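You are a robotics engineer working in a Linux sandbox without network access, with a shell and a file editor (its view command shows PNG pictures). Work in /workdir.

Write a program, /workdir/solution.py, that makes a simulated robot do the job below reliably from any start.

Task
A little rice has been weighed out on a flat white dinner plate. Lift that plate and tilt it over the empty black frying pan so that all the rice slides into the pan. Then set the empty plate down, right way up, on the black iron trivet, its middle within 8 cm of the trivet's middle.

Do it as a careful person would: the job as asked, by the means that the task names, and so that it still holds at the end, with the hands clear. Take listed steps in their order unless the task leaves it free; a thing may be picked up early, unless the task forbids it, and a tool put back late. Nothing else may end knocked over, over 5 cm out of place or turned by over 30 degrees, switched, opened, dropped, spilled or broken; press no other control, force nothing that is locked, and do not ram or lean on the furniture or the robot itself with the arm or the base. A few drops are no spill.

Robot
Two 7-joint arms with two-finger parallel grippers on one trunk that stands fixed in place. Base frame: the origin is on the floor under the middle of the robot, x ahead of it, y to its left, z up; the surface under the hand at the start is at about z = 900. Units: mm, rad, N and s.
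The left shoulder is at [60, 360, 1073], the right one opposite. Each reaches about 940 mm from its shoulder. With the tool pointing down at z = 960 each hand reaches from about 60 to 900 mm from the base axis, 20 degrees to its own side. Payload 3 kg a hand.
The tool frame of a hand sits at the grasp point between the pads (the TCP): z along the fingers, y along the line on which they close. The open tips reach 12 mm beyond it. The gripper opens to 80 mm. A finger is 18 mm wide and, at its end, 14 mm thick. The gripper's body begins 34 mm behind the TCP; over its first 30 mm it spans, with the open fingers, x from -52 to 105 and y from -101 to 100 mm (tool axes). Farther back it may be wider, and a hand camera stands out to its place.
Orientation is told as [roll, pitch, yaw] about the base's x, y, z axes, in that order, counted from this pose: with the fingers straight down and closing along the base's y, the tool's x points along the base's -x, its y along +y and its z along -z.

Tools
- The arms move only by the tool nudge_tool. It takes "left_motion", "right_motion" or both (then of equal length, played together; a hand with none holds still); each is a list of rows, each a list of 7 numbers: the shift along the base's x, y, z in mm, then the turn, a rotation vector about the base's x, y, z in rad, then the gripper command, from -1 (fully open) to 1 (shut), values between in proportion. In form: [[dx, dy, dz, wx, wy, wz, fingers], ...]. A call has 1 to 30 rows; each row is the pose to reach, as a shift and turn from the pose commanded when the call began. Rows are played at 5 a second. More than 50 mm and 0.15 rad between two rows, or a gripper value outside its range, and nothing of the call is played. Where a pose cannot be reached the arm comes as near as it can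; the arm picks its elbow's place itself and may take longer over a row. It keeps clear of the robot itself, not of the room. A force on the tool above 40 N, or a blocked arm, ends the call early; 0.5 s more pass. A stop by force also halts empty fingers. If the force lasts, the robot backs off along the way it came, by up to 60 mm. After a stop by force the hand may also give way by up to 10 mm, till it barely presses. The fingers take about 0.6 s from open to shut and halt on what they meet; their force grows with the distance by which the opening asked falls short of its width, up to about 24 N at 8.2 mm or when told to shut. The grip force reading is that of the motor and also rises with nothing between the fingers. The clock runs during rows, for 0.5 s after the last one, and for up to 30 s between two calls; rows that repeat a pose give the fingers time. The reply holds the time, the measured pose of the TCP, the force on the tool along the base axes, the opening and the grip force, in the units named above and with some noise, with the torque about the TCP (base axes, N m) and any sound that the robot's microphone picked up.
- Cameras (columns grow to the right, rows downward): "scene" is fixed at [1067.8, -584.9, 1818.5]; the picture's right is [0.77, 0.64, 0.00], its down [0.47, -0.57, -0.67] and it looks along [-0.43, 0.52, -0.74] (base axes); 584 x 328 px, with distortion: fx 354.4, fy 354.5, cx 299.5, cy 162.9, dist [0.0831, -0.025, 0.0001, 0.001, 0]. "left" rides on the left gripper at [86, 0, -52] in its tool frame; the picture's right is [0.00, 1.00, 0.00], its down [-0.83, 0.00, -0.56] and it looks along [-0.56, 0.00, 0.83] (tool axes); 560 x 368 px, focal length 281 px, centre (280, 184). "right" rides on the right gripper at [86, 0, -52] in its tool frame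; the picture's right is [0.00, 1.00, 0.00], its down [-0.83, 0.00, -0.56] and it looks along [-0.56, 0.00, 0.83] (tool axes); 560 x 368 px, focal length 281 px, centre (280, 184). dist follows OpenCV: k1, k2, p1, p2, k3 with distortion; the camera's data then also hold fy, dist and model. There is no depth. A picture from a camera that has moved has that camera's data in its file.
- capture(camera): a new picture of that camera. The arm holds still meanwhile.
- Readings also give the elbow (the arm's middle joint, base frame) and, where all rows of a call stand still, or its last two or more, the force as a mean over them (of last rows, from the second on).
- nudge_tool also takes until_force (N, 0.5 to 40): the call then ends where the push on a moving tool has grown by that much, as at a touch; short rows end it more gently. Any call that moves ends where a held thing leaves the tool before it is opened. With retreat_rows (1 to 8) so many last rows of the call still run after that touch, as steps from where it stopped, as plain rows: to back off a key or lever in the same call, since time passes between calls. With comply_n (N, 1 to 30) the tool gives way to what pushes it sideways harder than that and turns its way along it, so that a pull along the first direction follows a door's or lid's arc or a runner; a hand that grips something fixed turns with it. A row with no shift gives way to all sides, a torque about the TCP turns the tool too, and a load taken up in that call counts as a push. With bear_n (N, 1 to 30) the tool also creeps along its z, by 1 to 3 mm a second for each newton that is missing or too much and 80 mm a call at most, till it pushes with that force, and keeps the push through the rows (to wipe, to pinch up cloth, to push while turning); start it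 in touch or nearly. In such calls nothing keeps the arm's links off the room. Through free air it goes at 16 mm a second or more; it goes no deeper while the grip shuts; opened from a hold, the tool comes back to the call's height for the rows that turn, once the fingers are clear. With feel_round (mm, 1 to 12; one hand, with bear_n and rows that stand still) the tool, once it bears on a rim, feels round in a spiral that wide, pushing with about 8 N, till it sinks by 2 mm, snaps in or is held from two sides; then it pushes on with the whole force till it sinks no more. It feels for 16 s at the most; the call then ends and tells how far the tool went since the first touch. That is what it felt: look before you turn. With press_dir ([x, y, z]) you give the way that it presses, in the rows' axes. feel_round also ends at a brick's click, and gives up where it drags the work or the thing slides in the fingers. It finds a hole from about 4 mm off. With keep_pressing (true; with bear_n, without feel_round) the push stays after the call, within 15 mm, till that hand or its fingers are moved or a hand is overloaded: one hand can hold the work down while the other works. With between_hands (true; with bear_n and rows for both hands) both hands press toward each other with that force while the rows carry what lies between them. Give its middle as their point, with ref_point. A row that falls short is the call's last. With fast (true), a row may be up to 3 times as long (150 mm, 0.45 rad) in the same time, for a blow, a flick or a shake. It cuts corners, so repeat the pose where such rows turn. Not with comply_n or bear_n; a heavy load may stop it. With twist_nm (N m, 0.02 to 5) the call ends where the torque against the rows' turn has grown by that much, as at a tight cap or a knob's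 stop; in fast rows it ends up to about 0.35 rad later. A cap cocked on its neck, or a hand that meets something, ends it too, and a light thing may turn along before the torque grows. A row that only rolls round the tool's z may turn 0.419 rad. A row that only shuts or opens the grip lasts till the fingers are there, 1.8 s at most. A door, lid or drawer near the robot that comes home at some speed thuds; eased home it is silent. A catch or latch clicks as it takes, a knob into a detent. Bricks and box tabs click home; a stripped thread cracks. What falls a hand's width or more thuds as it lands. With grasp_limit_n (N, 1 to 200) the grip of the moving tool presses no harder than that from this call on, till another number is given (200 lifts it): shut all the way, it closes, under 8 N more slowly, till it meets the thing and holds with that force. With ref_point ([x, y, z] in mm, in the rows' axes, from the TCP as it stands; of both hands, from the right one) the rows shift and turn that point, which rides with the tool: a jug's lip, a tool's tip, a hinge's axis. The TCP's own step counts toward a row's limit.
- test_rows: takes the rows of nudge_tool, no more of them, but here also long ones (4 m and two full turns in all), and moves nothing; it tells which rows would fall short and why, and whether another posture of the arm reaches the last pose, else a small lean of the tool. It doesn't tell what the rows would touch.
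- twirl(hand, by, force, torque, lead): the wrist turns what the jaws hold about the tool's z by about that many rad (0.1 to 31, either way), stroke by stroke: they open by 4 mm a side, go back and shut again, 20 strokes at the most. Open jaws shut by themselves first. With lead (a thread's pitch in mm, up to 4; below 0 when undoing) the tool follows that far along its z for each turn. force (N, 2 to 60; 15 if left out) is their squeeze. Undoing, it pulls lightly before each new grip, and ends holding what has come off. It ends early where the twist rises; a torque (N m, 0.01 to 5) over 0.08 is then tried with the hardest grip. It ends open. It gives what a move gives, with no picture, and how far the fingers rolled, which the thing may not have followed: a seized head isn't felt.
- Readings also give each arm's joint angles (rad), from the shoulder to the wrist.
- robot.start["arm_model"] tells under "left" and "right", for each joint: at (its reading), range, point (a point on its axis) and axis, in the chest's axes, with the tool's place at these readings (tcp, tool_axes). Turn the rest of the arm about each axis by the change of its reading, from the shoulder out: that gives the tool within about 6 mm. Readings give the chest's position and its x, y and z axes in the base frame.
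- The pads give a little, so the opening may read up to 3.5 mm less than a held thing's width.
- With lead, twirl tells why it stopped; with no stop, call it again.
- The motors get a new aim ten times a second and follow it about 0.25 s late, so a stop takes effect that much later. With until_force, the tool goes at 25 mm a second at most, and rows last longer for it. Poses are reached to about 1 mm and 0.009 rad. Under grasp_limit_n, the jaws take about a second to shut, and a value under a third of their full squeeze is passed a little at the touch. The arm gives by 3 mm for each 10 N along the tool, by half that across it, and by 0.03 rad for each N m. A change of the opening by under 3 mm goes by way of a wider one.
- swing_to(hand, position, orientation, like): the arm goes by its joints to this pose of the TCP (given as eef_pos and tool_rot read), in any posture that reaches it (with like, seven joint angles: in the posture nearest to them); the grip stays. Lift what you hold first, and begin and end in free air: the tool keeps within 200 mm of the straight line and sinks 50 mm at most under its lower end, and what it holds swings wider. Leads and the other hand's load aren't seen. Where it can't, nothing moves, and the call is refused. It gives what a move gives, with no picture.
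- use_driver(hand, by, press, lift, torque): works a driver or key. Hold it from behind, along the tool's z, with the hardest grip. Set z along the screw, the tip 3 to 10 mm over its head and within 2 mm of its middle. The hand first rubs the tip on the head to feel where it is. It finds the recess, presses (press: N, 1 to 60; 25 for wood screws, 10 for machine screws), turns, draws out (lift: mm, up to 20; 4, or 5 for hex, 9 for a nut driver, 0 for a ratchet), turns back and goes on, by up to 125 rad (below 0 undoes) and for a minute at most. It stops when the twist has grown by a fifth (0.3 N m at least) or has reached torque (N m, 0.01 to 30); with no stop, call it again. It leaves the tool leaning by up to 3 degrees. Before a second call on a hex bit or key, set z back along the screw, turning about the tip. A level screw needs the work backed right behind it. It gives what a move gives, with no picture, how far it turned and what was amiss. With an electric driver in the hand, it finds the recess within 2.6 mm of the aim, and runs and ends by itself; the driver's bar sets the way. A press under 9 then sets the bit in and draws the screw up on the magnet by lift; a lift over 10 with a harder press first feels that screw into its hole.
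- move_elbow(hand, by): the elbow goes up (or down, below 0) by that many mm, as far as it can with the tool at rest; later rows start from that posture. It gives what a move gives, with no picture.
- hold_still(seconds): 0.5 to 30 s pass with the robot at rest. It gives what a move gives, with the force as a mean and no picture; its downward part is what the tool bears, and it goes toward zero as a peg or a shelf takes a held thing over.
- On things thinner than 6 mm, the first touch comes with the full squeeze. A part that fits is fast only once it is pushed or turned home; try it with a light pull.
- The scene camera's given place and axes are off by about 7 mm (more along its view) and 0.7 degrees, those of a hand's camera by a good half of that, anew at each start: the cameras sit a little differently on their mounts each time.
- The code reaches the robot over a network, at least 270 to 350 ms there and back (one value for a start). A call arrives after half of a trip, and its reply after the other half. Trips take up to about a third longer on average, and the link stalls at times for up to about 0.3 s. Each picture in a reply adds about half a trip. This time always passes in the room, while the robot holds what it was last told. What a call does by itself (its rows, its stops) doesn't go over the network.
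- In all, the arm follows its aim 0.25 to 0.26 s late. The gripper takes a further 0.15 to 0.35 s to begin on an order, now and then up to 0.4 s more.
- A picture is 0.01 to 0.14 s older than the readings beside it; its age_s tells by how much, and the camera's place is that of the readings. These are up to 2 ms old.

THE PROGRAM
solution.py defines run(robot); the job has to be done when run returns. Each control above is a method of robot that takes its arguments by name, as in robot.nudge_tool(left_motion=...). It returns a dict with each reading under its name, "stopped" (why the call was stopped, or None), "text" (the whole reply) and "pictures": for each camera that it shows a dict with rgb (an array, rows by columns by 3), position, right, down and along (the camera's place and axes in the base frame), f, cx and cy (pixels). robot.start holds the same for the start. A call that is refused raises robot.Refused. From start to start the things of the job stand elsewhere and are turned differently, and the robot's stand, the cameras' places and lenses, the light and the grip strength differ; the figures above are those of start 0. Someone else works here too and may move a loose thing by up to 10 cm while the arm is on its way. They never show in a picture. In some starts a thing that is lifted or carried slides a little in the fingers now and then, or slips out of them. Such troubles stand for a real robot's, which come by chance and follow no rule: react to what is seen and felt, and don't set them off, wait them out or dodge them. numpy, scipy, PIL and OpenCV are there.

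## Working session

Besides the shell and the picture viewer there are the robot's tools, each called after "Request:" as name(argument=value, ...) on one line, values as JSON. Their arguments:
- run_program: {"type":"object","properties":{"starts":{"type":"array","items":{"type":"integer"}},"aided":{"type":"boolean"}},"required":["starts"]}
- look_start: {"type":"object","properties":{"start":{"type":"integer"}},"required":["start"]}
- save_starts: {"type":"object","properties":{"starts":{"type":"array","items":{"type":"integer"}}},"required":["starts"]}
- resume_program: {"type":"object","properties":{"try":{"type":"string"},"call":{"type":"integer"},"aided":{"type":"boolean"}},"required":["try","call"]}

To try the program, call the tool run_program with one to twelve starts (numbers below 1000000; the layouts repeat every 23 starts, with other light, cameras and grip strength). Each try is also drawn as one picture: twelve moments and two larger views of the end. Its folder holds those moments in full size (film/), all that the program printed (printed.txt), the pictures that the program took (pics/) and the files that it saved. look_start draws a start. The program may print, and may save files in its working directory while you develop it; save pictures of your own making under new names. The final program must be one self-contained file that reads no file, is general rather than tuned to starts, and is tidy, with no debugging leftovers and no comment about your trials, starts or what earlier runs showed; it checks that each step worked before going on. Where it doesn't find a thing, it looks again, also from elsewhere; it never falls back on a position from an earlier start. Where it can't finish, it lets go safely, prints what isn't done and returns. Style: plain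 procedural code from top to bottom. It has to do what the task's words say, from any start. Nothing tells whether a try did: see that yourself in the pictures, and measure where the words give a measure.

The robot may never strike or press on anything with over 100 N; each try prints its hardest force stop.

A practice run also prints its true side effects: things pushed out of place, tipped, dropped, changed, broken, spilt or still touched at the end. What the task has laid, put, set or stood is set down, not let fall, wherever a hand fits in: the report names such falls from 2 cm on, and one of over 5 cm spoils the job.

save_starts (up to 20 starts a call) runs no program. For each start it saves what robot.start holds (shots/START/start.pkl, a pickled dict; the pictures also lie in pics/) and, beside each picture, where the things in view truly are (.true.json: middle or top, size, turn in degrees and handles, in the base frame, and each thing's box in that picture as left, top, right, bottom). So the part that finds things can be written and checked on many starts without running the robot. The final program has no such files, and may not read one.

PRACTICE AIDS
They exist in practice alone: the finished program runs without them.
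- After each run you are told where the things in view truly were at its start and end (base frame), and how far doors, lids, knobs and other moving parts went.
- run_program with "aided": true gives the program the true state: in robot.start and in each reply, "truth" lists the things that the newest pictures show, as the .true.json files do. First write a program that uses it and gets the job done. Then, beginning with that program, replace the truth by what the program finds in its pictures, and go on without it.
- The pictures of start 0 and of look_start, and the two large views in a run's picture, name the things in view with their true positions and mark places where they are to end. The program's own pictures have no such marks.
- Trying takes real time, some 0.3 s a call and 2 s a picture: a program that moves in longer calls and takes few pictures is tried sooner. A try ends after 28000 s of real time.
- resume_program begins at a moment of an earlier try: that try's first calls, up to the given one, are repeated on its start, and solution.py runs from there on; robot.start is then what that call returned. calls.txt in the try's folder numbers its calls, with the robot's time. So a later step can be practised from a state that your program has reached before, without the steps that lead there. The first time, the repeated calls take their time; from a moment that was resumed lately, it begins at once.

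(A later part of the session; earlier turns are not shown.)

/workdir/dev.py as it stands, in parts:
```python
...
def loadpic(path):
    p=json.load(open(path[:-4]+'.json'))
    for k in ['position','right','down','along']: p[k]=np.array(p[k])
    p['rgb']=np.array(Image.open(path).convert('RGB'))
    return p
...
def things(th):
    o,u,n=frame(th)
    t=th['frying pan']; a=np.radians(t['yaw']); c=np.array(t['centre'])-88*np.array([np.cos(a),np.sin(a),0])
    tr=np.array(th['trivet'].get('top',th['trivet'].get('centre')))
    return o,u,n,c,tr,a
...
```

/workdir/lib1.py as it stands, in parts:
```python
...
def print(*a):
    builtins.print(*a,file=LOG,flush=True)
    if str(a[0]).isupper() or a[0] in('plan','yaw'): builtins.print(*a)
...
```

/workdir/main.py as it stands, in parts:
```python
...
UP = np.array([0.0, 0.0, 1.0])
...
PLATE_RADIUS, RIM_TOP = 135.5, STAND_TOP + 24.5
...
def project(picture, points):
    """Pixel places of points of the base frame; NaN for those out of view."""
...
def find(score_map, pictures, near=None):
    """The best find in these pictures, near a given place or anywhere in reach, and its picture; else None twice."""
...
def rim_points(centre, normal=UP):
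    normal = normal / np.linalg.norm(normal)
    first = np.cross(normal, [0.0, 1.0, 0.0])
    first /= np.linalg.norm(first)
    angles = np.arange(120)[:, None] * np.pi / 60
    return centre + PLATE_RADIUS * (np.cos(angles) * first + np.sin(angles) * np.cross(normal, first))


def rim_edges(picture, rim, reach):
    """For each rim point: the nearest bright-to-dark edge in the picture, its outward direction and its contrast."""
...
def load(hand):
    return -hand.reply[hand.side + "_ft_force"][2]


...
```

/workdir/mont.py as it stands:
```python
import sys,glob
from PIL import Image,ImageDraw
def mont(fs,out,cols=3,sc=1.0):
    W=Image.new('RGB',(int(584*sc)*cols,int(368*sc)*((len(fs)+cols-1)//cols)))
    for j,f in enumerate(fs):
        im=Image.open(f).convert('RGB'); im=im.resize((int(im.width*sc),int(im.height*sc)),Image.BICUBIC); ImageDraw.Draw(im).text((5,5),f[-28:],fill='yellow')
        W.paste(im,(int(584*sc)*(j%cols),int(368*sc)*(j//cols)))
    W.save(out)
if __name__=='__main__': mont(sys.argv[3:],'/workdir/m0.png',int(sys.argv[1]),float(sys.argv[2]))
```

Request:
run_program(starts=[1,16,19,28,30,7], aided=true)

```text
start 1: the program ran to its end; ended at 94 s after 44 calls; force stops 0; side effects: none; picture: runs/016_start1/film.png
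truly, at the start (base frame, mm): dinner plate middle [699.0, 79.0, 930.0], turned -135.0 degrees; frying pan middle [565.0, -257.0, 943.0], turned -40.0 degrees; trivet top [907.0, 312.0, 918.0], turned 118.0 degrees; kitchen scale middle [686.0, 92.0, 909.0], turned -135.0 degrees
truly, at the end (base frame, mm): dinner plate middle [911.0, 304.0, 930.0], turned -136.0 degrees; frying pan middle [565.0, -257.0, 943.0], turned -40.0 degrees; trivet top [907.0, 312.0, 918.0], turned 118.0 degrees; trivet middle [907.0, 312.0, 909.0], turned 118.0 degrees; kitchen scale tare button middle [586.0, 114.0, 919.0], slid to -0.0 (shut 0.0, open 2.0); kitchen scale middle [686.0, 92.0, 909.0], turned -135.0 degrees
truly, parts that move: kitchen scale tare button slides from 0 (shut) to 2 (open) mm: -0 at the start, -0 to -0 on the way, -0 at the end; left crockery cupboard door turns from 0 (shut) to 108 (open) degrees: 0 at the start, 0 to 0 on the way, 0 at the end
pour 104; rice False; Done.

start 16: the program ran to its end; ended at 26 s after 22 calls; force stops 0; side effects: none; picture: runs/016_start16/film.png
truly, at the start (base frame, mm): dinner plate middle [734.0, 115.0, 930.0], turned -135.0 degrees; frying pan middle [614.0, -246.0, 943.0], turned -45.0 degrees; trivet top [973.0, 331.0, 918.0], turned 55.0 degrees
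truly, at the end (base frame, mm): dinner plate middle [734.0, 115.0, 930.0], turned -135.0 degrees; frying pan middle [614.0, -246.0, 943.0], turned -45.0 degrees; trivet top [973.0, 331.0, 918.0], turned 55.0 degrees; kitchen scale tare button middle [622.0, 149.0, 919.0], slid to -0.0 (shut 0.0, open 2.0); kitchen scale middle [721.0, 127.0, 909.0], turned -135.0 degrees
truly, parts that move: kitchen scale tare button slides from 0 (shut) to 2 (open) mm: -0 at the start, -0 to -0 on the way, -0 at the end
Not done: pouring the rice and setting the plate on the trivet, because the plate is not seen standing on the scale.

start 19: the program ran to its end; ended at 29 s after 22 calls; force stops 0; side effects: none; picture: runs/016_start19/film.png
truly, at the start (base frame, mm): dinner plate middle [663.0, 115.0, 930.0], turned -135.0 degrees; frying pan middle [543.0, -246.0, 943.0], turned -45.0 degrees; trivet top [858.0, 366.0, 918.0], turned 97.0 degrees; kitchen scale tare button middle [551.0, 149.0, 919.0], slid to -0.0 (shut 0.0, open 2.0); chilli middle [785.0, -106.0, 939.0], turned 25.0 degrees; kitchen scale middle [651.0, 127.0, 909.0], turned -135.0 degrees
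truly, at the end (base frame, mm): dinner plate middle [663.0, 115.0, 930.0], turned -135.0 degrees; frying pan middle [543.0, -246.0, 943.0], turned -45.0 degrees; trivet top [858.0, 366.0, 918.0], turned 97.0 degrees; kitchen scale tare button middle [551.0, 149.0, 919.0], slid to -0.0 (shut 0.0, open 2.0); kitchen scale middle [651.0, 127.0, 909.0], turned -135.0 degrees
truly, parts that move: kitchen scale tare button slides from 0 (shut) to 2 (open) mm: -0 at the start, -0 to -0 on the way, -0 at the end
Not done: pouring the rice and setting the plate on the trivet, because the plate is not seen standing on the scale.

start 28: the program ran to its end; ended at 127 s after 63 calls; force stops 0; side effects: none; picture: runs/016_start28/film.png
truly, at the start (base frame, mm): dinner plate middle [588.0, 150.0, 930.0], turned -90.0 degrees; frying pan middle [739.0, -327.0, 943.0], turned -6.0 degrees; trivet top [532.0, 426.0, 918.0], turned -102.0 degrees; kitchen scale middle [570.0, 150.0, 909.0], turned -90.0 degrees; trivet middle [532.0, 426.0, 909.0], turned -102.0 degrees
truly, at the end (base frame, mm): dinner plate middle [559.0, 418.0, 930.0], turned -77.0 degrees; frying pan middle [739.0, -327.0, 943.0], turned -6.0 degrees; trivet top [532.0, 426.0, 918.0], turned -102.0 degrees; trivet middle [532.0, 426.0, 909.0], turned -102.0 degrees; kitchen scale middle [570.0, 150.0, 909.0], turned -90.0 degrees; kitchen scale tare button middle [484.0, 95.0, 919.0], slid to -0.0 (shut 0.0, open 2.0)
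truly, parts that move: left crockery cupboard door turns from 0 (shut) to 108 (open) degrees: 0 at the start, 0 to 0 on the way, 0 at the end; kitchen scale tare button slides from 0 (shut) to 2 (open) mm: -0 at the start, -0 to -0 on the way, -0 at the end
pour 104; pour 104; rice True; rice True; rice True; Not done: some rice seems to cling to the plate still.

start 30: the program ran to its end; ended at 186 s after 110 calls; force stops 0; side effects: none; picture: runs/016_start30/film.png
truly, at the start (base frame, mm): dinner plate middle [699.0, 79.0, 930.0], turned -135.0 degrees; frying pan middle [390.0, -280.0, 943.0], turned 143.0 degrees; trivet top [896.0, 312.0, 918.0], turned 116.0 degrees; kitchen scale middle [686.0, 92.0, 909.0], turned -135.0 degrees
truly, at the end (base frame, mm): dinner plate middle [893.0, 315.0, 930.0], turned -135.0 degrees; frying pan middle [390.0, -280.0, 943.0], turned 143.0 degrees; trivet top [896.0, 312.0, 918.0], turned 116.0 degrees; trivet middle [896.0, 312.0, 909.0], turned 116.0 degrees; kitchen scale middle [686.0, 92.0, 909.0], turned -135.0 degrees
truly, parts that move: kitchen scale tare button slides from 0 (shut) to 2 (open) mm: -0 at the start, -0 to -0 on the way, -0 at the end; left crockery cupboard door turns from 0 (shut) to 108 (open) degrees: 0 at the start, 0 to 0 on the way, 0 at the end; top pan unit pan drawer slides from 0 (shut) to 475 (open) mm: 0 at the start, 0 to 0 on the way, 0 at the end
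pour 90; pour 90; rice False; Done.

start 7: the program ran to its end; ended at 26 s after 22 calls; force stops 0; side effects: none; picture: runs/016_start7/film.png
truly, at the start (base frame, mm): dinner plate middle [699.0, 79.0, 930.0], turned -135.0 degrees; frying pan middle [390.0, -280.0, 943.0], turned 143.0 degrees; trivet top [896.0, 312.0, 918.0], turned 116.0 degrees; kitchen scale tare button middle [586.0, 114.0, 919.0], slid to -0.0 (shut 0.0, open 2.0); chilli middle [820.0, -141.0, 939.0], turned 25.0 degrees; kitchen scale middle [686.0, 92.0, 909.0], turned -135.0 degrees
truly, at the end (base frame, mm): dinner plate middle [699.0, 79.0, 930.0], turned -135.0 degrees; frying pan middle [390.0, -280.0, 943.0], turned 143.0 degrees; trivet top [896.0, 312.0, 918.0], turned 116.0 degrees; kitchen scale tare button middle [586.0, 114.0, 919.0], slid to -0.0 (shut 0.0, open 2.0); kitchen scale middle [686.0, 92.0, 909.0], turned -135.0 degrees
truly, parts that move: kitchen scale tare button slides from 0 (shut) to 2 (open) mm: -0 at the start, -0 to -0 on the way, -0 at the end
Not done: pouring the rice and setting the plate on the trivet, because the plate is not seen standing on the scale.
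```

```bash
cd /workdir && for i in 16 19 7; do sed -n 10,17p runs/016_start$i/log.txt | cut -c1-160; done; echo; grep -v 'find plate' runs/016_start1/log.txt | tail -n +8 | cut -c1-150; echo;  grep -v 'find plate' runs/016_start30/log.txt | tail -n +8 | cut -c1-150; python3 mont.py 3 1.0 runs/016_start{16,19,7}/pics/00[5-7]_left.png
```

```text
  2 swing            t 11.1 [ 538.  181. 1190.] pit  45 Fz -0.5 T-0.01 w79.8 f  0 | tilt  0 dist 332.1 side-94
      joints [-1.2 -1.2  1.   2.4  1.6  1.5  0.2]
  3 approach_plate   t 12.4 [ 538.  181. 1190.] pit  45 Fz  0.2 T 0.01 w79.8 f  0 | tilt  0 dist 332.1 side-94
      find plate_map ['006_left'] (array([738., 111.]), '006_left') err[ 4. -4.]
      standing None 
      find plate_map ['004_right', '005_scene', '006_left'] (array([735., 126.]), '005_scene') err[ 1. 11.]
  7 approach_plate   t 15.5 [ 538.  199. 1189.] pit  45 Fz  0.2 T-0.01 w79.8 f  0 | tilt  0 dist 335.4 side-81
      find plate_map ['010_left'] (array([738., 111.]), '010_left') err[ 4. -4.]
  2 swing            t 10.8 [ 468.  179. 1190.] pit  45 Fz -0.1 T-0.04 w80.0 f  0 | tilt  0 dist 331.3 side-94
      joints [-0.5 -0.9  0.7  2.6  1.3  1.   0.3]
  3 approach_plate   t 12.3 [ 468.  180. 1190.] pit  45 Fz  0.6 T-0.04 w80.0 f  0 | tilt  0 dist 331.4 side-94
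      find plate_map ['006_left'] (array([669., 111.]), '006_left') err[ 6. -4.]
      standing None 
      find plate_map ['004_right', '005_scene', '006_left'] (array([669., 111.]), '006_left') err[ 6. -4.]
  7 approach_plate   t 16.0 [ 471.  183. 1190.] pit  45 Fz -1.0 T 0.01 w80.0 f  0 | tilt  0 dist 329.7 side-89
      find plate_map ['010_left'] (array([672., 111.]), '010_left') err[ 9. -4.]
  2 swing            t 10.1 [ 504.  144. 1190.] pit  45 Fz  0.5 T 0.00 w79.9 f  0 | tilt  0 dist 331.4 side-94
      joints [-1.  -1.2  0.9  2.5  1.6  1.4  0.3]
  3 approach_plate   t 11.6 [ 504.  143. 1190.] pit  45 Fz -0.1 T 0.01 w79.9 f  0 | tilt  0 dist 331.4 side-94
      find plate_map ['006_left'] (array([708.,  75.]), '006_left') err[ 9. -4.]
      standing None 
      find plate_map ['004_right', '005_scene', '006_left'] (array([705.,  75.]), '005_scene') err[ 6. -4.]
  7 approach_plate   t 14.7 [ 507.  146. 1190.] pit  45 Fz -0.2 T-0.02 w79.9 f  0 | tilt  0 dist 330.0 side-91
      find plate_map ['010_left'] (array([708.,  75.]), '010_left') err[ 9. -4.]

  3 approach_plate   t 12.0 [ 501.  155. 1190.] pit  45 Fz  0.6 T 0.01 w80.0 f  0 | tilt  0 dist 335.5 side-87
      standing [697.8  81.8   0. ] err[-1.2  2.8]
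      edge (np.float64(-45.3), np.float64(131.0))
  7 approach_plate   t 17.8 [586. 193. 952.] pit  12 Fz -0.7 T-0.03 w15.2 f  0 | tilt  0 dist 161.9 side -0
 10 draw_plate_out   t 21.5 [617. 163. 942.] pit  12 Fz  0.0 T-0.01 w15.2 f  0 | tilt  0 dist 118.1 side  0
 11 draw_plate_out   t 23.3 [617. 163. 942.] pit  12 Fz -0.6 T-0.01 w 2.6 f 23 | tilt  0 dist 118.3 side  1
 12 draw_plate_out   t 25.6 [600. 215. 942.] pit  12 Fz  0.5 T-0.02 w 2.6 f 23 | tilt  1 dist 117.6 side  1
 13 grip_deep        t 27.5 [599. 216. 942.] pit  12 Fz -0.3 T-0.01 w18.5 f  0 | tilt  0 dist 118.4 side  2
 14 grip_deep        t 29.0 [600. 214. 936.] pit   3 Fz  0.4 T 0.00 w18.5 f  0 | tilt  0 dist 116.3 side  2
 15 grip_deep        t 31.0 [613. 202. 933.] pit   3 Fz -0.3 T-0.03 w18.5 f  0 | tilt  0 dist  99.3 side  2
 16 grip_deep        t 33.0 [613. 203. 933.] pit   4 Fz  0.4 T-0.45 w 9.5 f 23 | tilt  2 dist  99.2 side  2
 17 take_plate       t 35.6 [613. 203. 973.] pit  -3 Fz -6.0 T-0.63 w10.1 f 23 | tilt  7 dist 106.9 side  2
 18 take_plate       t 38.3 [ 613.  202. 1098.] pit  -6 Fz -5.5 T-0.66 w10.4 f 23 | tilt  5 dist 107.2 side  2
      test: left hand would fall short: row 5, 6 (row 5: the arm is stretched; short by 13.0 mm and 0.035 rad; no clear posture reaches the last pose 
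 21 go_over_pan      t 43.7 [ 597.   42. 1100.] pit  -6 Fz -5.8 T-0.71 w11.0 f 23 | tilt  6 dist 107.7 side  3
      find pan_map ['022_right'] (array([ 510., -195.]), '022_right') err[12.4  5.4]
 23 pour_rice        t 48.4 [ 567.  -25. 1119.] pit  45 Fz -7.1 T-0.37 w 8.9 f 23 | tilt 52 dist 108.4 side  2
 24 pour_rice        t 54.2 [ 497. -185. 1176.] pit 104 Fz -6.3 T 0.07 w 2.8 f 23 | tilt 91 dist 113.2 side  2
 25 pour_rice        t 56.8 [ 497. -187. 1177.] pit 104 Fz -6.0 T 0.11 w 2.9 f 23 | tilt 91 dist 115.3 side  2
 26 pour_rice        t 61.3 [ 579.    2. 1156.] pit  25 Fz -6.9 T-0.53 w 7.1 f 23 | tilt 31 dist 115.8 side  2
      RICE False
      find trivet_map ['028_right', '029_scene'] (array([906., 312.]), '029_scene') err[-1.  0.]
 30 set_on_trivet    t 67.1 [ 645.  170. 1160.] pit  25 Fz -5.6 T-0.52 w 8.2 f 23 | tilt 33 dist 116.3 side  2
      LANDING -45 edge -134
 32 set_on_trivet    t 71.5 [ 872.  347. 1150.] pit  25 Fz -5.8 T-0.56 w 8.3 f 23 | tilt 33 dist 116.2 side  2
      find trivet_map ['033_left', '034_right', '035_scene'] (array([906., 309.]), '033_left') err[-1. -3.]
 36 land_plate       t 76.3 [ 844.  375. 1019.] pit   5 Fz -6.6 T-0.66 w 9.4 f 23 | tilt 17 dist 116.7 side  2
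 37 land_plate       t 80.2 [830. 388. 948.] pit   7 Fz -4.6 T-0.41 w 3.9 f 23 | tilt  3 dist 117.6 side  2
 38 land_plate       t 82.6 [830. 389. 940.] pit   7 Fz -3.7 T-0.42 w 3.0 f 23 | tilt  0 dist 117.9 side  2 stopped in row 7 (left hand): the force on
 39 land_plate       t 84.6 [830. 389. 940.] pit   7 Fz -1.6 T-0.42 w 3.0 f 23 | tilt  0 dist 117.9 side  2
 40 withdraw         t 86.2 [830. 389. 938.] pit   7 Fz -0.2 T 0.03 w17.8 f  0 | tilt  0 dist 117.6 side  2
 41 withdraw         t 88.4 [796. 424. 947.] pit   7 Fz  0.3 T 0.01 w17.8 f  0 | tilt  0 dist 167.0 side  2
 42 withdraw         t 90.5 [ 785.  434. 1047.] pit   7 Fz  1.2 T-0.01 w17.8 f  0 | tilt  0 dist 216.0 side  2
 43 plate_on_trivet  t 93.3 [ 708.  384. 1188.] pit  45 Fz  0.6 T 0.01 w80.0 f  0 | tilt  0 dist 337.8 side-86
      standing [909.3 307.1   0. ] err[-1.7  3.1]

  3 approach_plate   t 11.1 [ 504.  144. 1190.] pit  45 Fz  0.2 T 0.01 w80.0 f  0 | tilt  0 dist 331.1 side-91
      standing [694.1  76.3   0. ] err[-4.9 -2.7]
      edge (np.float64(-44.2), np.float64(140.0))
  7 approach_plate   t 16.4 [581. 187. 950.] pit  12 Fz -0.4 T-0.01 w16.6 f  0 | tilt  0 dist 160.9 side -6
 10 draw_plate_out   t 20.0 [612. 156. 943.] pit  12 Fz -0.3 T-0.00 w16.6 f  0 | tilt  0 dist 117.1 side -6
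 11 draw_plate_out   t 21.8 [612. 157. 942.] pit  12 Fz -0.8 T 0.04 w 2.1 f 45 | tilt  1 dist 117.2 side -5
 12 draw_plate_out   t 24.4 [591. 218. 942.] pit  12 Fz  0.2 T 0.02 w 2.1 f 45 | tilt  1 dist 116.8 side -6
 13 grip_deep        t 26.1 [591. 218. 942.] pit  12 Fz -0.1 T-0.01 w18.3 f  0 | tilt  0 dist 116.9 side -6
 14 grip_deep        t 27.5 [592. 218. 935.] pit   3 Fz  0.6 T 0.01 w18.3 f  0 | tilt  0 dist 115.4 side -5
 15 grip_deep        t 29.8 [604. 206. 933.] pit   3 Fz  0.3 T 0.01 w18.3 f  0 | tilt  0 dist 100.1 side -5 stopped in row 6 (left hand): the force on
 16 grip_deep        t 31.4 [603. 206. 932.] pit   4 Fz  0.8 T-0.54 w 7.3 f 45 | tilt  5 dist 101.2 side -5
 17 take_plate       t 34.0 [604. 206. 973.] pit  -3 Fz -6.0 T-0.62 w 7.3 f 45 | tilt 12 dist 101.4 side -5
 18 take_plate       t 36.6 [ 603.  207. 1097.] pit  -6 Fz -6.3 T-0.62 w 7.3 f 44 | tilt 15 dist 101.0 side -5
      test: left hand would fall short: row 5, 6 (row 5: the arm is stretched; short by 76.0 mm and 0.262 rad; no clear posture reaches the last pose 
      test: left hand would fall short: row 5, 6 (row 5: the arm is stretched; short by 57.0 mm and 0.192 rad; no clear posture reaches the last pose 
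      test: left hand would fall short: row 5, 6 (row 5: the arm is stretched; short by 30.0 mm and 0.087 rad; no clear posture reaches the last pose 
      test: left hand would fall short: row 5 (row 5: the arm is stretched; short by 3.0 mm and 0.0 rad; another posture of the arm reaches the last p
 24 go_over_pan      t 42.2 [ 491.  -23. 1100.] pit  -6 Fz -6.4 T-0.62 w 7.2 f 45 | tilt 15 dist 101.4 side -5
      find pan_map ['025_right'] (array([ 450., -345.]), '025_right') err[-10.3 -12. ]
      test: left hand would fall short: row 5, 6 (row 5: the arm is stretched; short by 115.0 mm and 0.367 rad; no clear posture reaches the last pose
      test: left hand would fall short: row 5, 6 (row 5: the arm is stretched; short by 92.0 mm and 0.297 rad; no clear posture reaches the last pose 
      test: left hand would fall short: row 5, 6 (row 5: the arm is stretched; short by 57.0 mm and 0.175 rad; no clear posture reaches the last pose 
      test: left hand would fall short: row 5, 6 (row 5: the arm is stretched; short by 28.0 mm and 0.07 rad; no clear posture reaches the last pose f
 31 go_over_pan      t 46.1 [ 495.  -57. 1099.] pit  -6 Fz -6.4 T-0.61 w 7.2 f 45 | tilt 15 dist 101.1 side -5
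      find pan_map ['032_right'] (array([ 450., -345.]), '032_right') err[-10.3 -12. ]
 33 pour_rice        t 50.6 [ 478. -128. 1119.] pit  45 Fz -5.8 T-0.48 w 6.9 f 45 | tilt 35 dist 102.0 side -4
 34 pour_rice        t 56.1 [ 450. -244. 1174.] pit  90 Fz -5.5 T-0.17 w 5.2 f 45 | tilt 69 dist 101.9 side -5
 35 pour_rice        t 59.4 [ 452. -243. 1172.] pit  90 Fz -6.3 T-0.17 w 5.0 f 45 | tilt 69 dist 101.8 side -5
 36 pour_rice        t 63.4 [ 484. -100. 1155.] pit  25 Fz -6.4 T-0.63 w 6.2 f 45 | tilt 17 dist 103.1 side -5
      RICE False
      find trivet_map ['038_right', '039_scene'] (array([897., 312.]), '039_scene') err[1. 0.]
 40 set_on_trivet    t 69.0 [ 635.  174. 1160.] pit  25 Fz -6.1 T-0.62 w 6.2 f 45 | tilt 17 dist 103.1 side -5
      LANDING -44 edge -142
 42 set_on_trivet    t 73.5 [ 861.  346. 1149.] pit  25 Fz -6.6 T-0.62 w 6.2 f 45 | tilt 16 dist 103.3 side -5
      find trivet_map ['043_left', '044_right', '045_scene'] (array([897., 312.]), '045_scene') err[1. 0.]
 46 land_plate       t 77.9 [ 833.  372. 1019.] pit   5 Fz -7.4 T-0.62 w 6.2 f 45 | tilt  4 dist 103.4 side -4
 47 land_plate       t 81.7 [820. 388. 948.] pit   7 Fz -6.6 T-0.64 w 6.2 f 45 | tilt  1 dist 103.2 side -4
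 48 land_plate       t 84.5 [820. 388. 935.] pit   7 Fz -3.9 T-0.54 w 6.2 f 45 | tilt  1 dist 102.6 side -4 stopped in row 10 (left hand): the force o
 49 land_plate       t 85.6 [820. 388. 935.] pit   8 Fz -4.2 T-0.54 w 6.2 f 45 | tilt  1 dist 103.1 side -4
 50 land_plate       t 87.0 [820. 388. 935.] pit   8 Fz -1.2 T-0.49 w 6.2 f 45 | tilt  1 dist 103.1 side -3 stopped in row 3 (left hand): the force on
 51 land_plate       t 88.2 [820. 388. 935.] pit   8 Fz -3.6 T-0.53 w 6.1 f 45 | tilt  1 dist 103.1 side -4
 52 land_plate       t 89.5 [820. 388. 935.] pit   8 Fz -2.2 T-0.47 w 6.1 f 45 | tilt  0 dist 103.1 side -4 stopped in row 3 (left hand): the force on
 53 land_plate       t 90.7 [820. 388. 935.] pit   8 Fz -2.4 T-0.54 w 6.1 f 45 | tilt  0 dist 103.1 side -4
 54 withdraw         t 93.3 [820. 387. 934.] pit   9 Fz -0.3 T 0.04 w18.0 f  0 | tilt  0 dist 103.2 side -4
 55 withdraw         t 95.5 [783. 422. 943.] pit   9 Fz  0.6 T 0.04 w18.0 f  0 | tilt  0 dist 154.1 side -5
 56 withdraw         t 97.5 [ 772.  433. 1042.] pit   9 Fz  0.4 T 0.01 w18.0 f  0 | tilt  0 dist 202.7 side -4
 57 plate_on_trivet  t100.3 [ 697.  382. 1189.] pit  45 Fz -0.5 T-0.01 w79.7 f  0 | tilt  0 dist 332.8 side-94
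      standing None 
      standing [866. 243.   0.] err[-30. -75.]
 60 approach_plate   t104.5 [ 473.  207. 1189.] pit  45 Fz  0.0 T-0.04 w79.7 f  0 | tilt  0 dist 508.5 side-376
      standing None 
 64 approach_plate   t109.6 [ 688.  384. 1190.] pit  46 Fz -0.2 T 0.00 w79.7 f  0 | tilt  0 dist 339.4 side-99
      standing [891.2 315.3   0. ] err[-4.8 -2.7]
 68 approach_plate   t114.0 [777. 428. 950.] pit  12 Fz -0.4 T 0.02 w16.0 f  0 | tilt  0 dist 163.5 side -5
 71 draw_plate_out   t117.5 [809. 396. 941.] pit  13 Fz  0.8 T 0.02 w16.0 f  0 | tilt  0 dist 116.8 side -5
 72 draw_plate_out   t119.3 [809. 396. 941.] pit  12 Fz -0.2 T 0.02 w 2.3 f 45 | tilt  0 dist 117.0 side -5
 73 draw_plate_out   t121.1 [796. 430. 942.] pit  12 Fz -0.1 T 0.04 w 2.3 f 45 | tilt  1 dist 117.1 side -5
 74 grip_deep        t122.9 [797. 430. 941.] pit  12 Fz  0.1 T 0.03 w18.3 f  0 | tilt  0 dist 117.1 side -6
 75 grip_deep        t124.3 [799. 429. 935.] pit   3 Fz  1.2 T-0.04 w18.3 f  0 | tilt  0 dist 114.2 side -6
 76 grip_deep        t126.3 [810. 418. 932.] pit   4 Fz -0.6 T 0.03 w18.3 f  0 | tilt  0 dist 100.1 side -6
 77 grip_deep        t128.6 [810. 418. 933.] pit   5 Fz -1.2 T-0.63 w 7.8 f 45 | tilt  4 dist 101.4 side -6
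 78 take_plate       t132.0 [810. 418. 971.] pit  -2 Fz -5.4 T-0.59 w 7.8 f 45 | tilt 11 dist 100.5 side -5
 79 take_plate       t134.6 [ 810.  416. 1098.] pit  -6 Fz -6.0 T-0.60 w 7.8 f 45 | tilt 15 dist 100.2 side -6
      find trivet_map ['080_right', '081_scene'] (array([894., 306.]), '081_scene') err[-2. -6.]
 82 set_on_trivet    t138.4 [ 842.  385. 1160.] pit  25 Fz -6.0 T-0.53 w 7.7 f 45 | tilt 16 dist 100.5 side -5
      LANDING -44 edge -142
 84 set_on_trivet    t140.7 [ 859.  341. 1148.] pit  25 Fz -5.1 T-0.57 w 7.7 f 45 | tilt 16 dist 101.0 side -6
      find trivet_map ['085_left', '086_right', '087_scene'] (array([894., 306.]), '087_scene') err[-2. -6.]
 88 land_plate       t145.0 [ 829.  369. 1018.] pit   6 Fz -6.4 T-0.62 w 7.3 f 45 | tilt  3 dist 101.4 side -6
 89 land_plate       t148.8 [815. 382. 948.] pit   7 Fz -7.6 T-0.62 w 7.3 f 45 | tilt  2 dist 101.2 side -6
 90 land_plate       t151.4 [816. 382. 934.] pit   8 Fz -4.1 T-0.51 w 7.3 f 45 | tilt  2 dist 101.3 side -6 stopped in row 9 (left hand): the force on
 91 land_plate       t152.6 [816. 382. 934.] pit   8 Fz -3.1 T-0.49 w 7.3 f 45 | tilt  1 dist 101.2 side -6
 92 land_plate       t153.9 [816. 382. 934.] pit   8 Fz -2.2 T-0.52 w 7.3 f 45 | tilt  2 dist 101.3 side -6 stopped in row 3 (left hand): the force on
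 93 land_plate       t155.1 [816. 382. 934.] pit   8 Fz -2.8 T-0.54 w 7.3 f 45 | tilt  2 dist 101.3 side -6
 94 land_plate       t156.5 [816. 382. 934.] pit   8 Fz -2.3 T-0.52 w 7.3 f 45 | tilt  2 dist 101.3 side -6 stopped in row 3 (left hand): the force on
 95 land_plate       t157.7 [816. 382. 934.] pit   8 Fz -2.8 T-0.52 w 7.3 f 45 | tilt  2 dist 100.6 side -5
 96 land_plate       t162.3 [ 858.  339. 1149.] pit  25 Fz -6.5 T-0.58 w 7.4 f 45 | tilt 16 dist 101.2 side -6
      LANDING -44 edge -142
 98 set_on_trivet    t164.4 [ 858.  339. 1149.] pit  25 Fz -6.7 T-0.57 w 7.4 f 45 | tilt 16 dist 101.6 side -5
      find trivet_map ['099_left', '100_right', '101_scene'] (array([894., 306.]), '101_scene') err[-2. -6.]
102 land_plate       t168.7 [ 832.  367. 1018.] pit   5 Fz -6.4 T-0.65 w 7.4 f 45 | tilt  4 dist 100.5 side -6
103 land_plate       t172.5 [817. 382. 947.] pit   7 Fz -6.3 T-0.65 w 7.4 f 45 | tilt  2 dist 100.8 side -6
104 land_plate       t175.2 [817. 382. 934.] pit   8 Fz -3.8 T-0.54 w 7.3 f 46 | tilt  1 dist 101.7 side -6 stopped in row 10 (left hand): the force o
105 land_plate       t176.4 [817. 382. 934.] pit   8 Fz -2.1 T-0.52 w 7.3 f 46 | tilt  2 dist 101.0 side -5
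106 withdraw         t178.2 [817. 381. 934.] pit   8 Fz -0.8 T-0.03 w18.5 f  0 | tilt  0 dist 101.1 side -6
107 withdraw         t180.4 [782. 415. 943.] pit   8 Fz  0.3 T-0.00 w18.5 f  0 | tilt  0 dist 149.9 side -6
108 withdraw         t182.4 [ 771.  427. 1042.] pit   8 Fz -0.8 T-0.04 w18.5 f  0 | tilt  0 dist 200.3 side -5
109 plate_on_trivet  t185.2 [ 695.  374. 1189.] pit  45 Fz  0.4 T-0.00 w79.5 f  0 | tilt  0 dist 331.2 side-97
      standing [887.8 311.8   0. ] err[-5.2 -3.2]
```

View /workdir/m0.png

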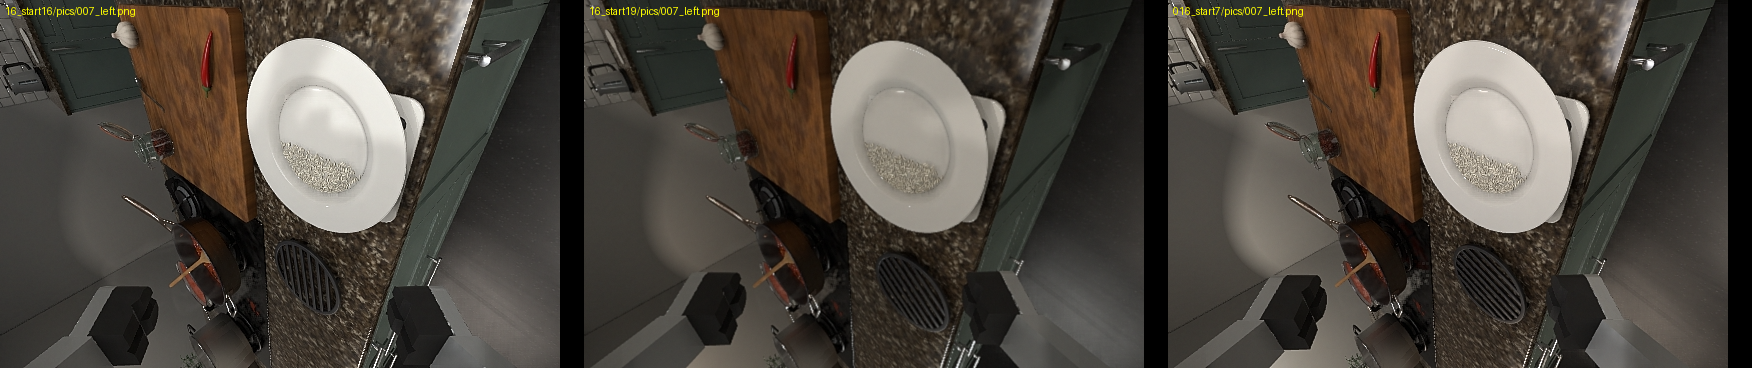

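```bash
cd /workdir && cat > t7.py <<'E'
from dev import load,things,loadpic
from main import *
np.set_printoptions(precision=1,suppress=True,linewidth=200)
for i in (16,19,7):
    s,th=load(i); o=things(th)[0]; p=loadpic(f'runs/016_start{i}/pics/007_left.png')
    place,_=find(plate_map,[p],o); values=place+RIM_TOP*UP
    for width in (6,3):
        edges,outward,contrast=rim_edges(p,rim_points(values),width); good=contrast>0.12
        f=lambda v: np.nan_to_num(np.sum((project(p,rim_points(v))-edges)*outward,1)[good])
        fit=least_squares(f,values,loss='cauchy',f_scale=.5)
        print(i,width,good.sum(),fit.status,fit.nfev,fit.x-o,(np.abs(fit.fun)<1).sum()); print('   ',f(values)[::4]); print('   ',fit.fun[::4])
        values=fit.x
E
python3 t7.py
```

```text
Traceback (most recent call last):
  File "/workdir/t7.py", line 5, in <module>
    s,th=load(i); o=things(th)[0]; p=loadpic(f'runs/016_start{i}/pics/007_left.png')
         ~~~~^^^
  File "/workdir/main.py", line 280, in load
    return -hand.reply[hand.side + "_ft_force"][2]
            ^^^^^^^^^^
AttributeError: 'int' object has no attribute 'reply'. Did you mean: 'real'?
```

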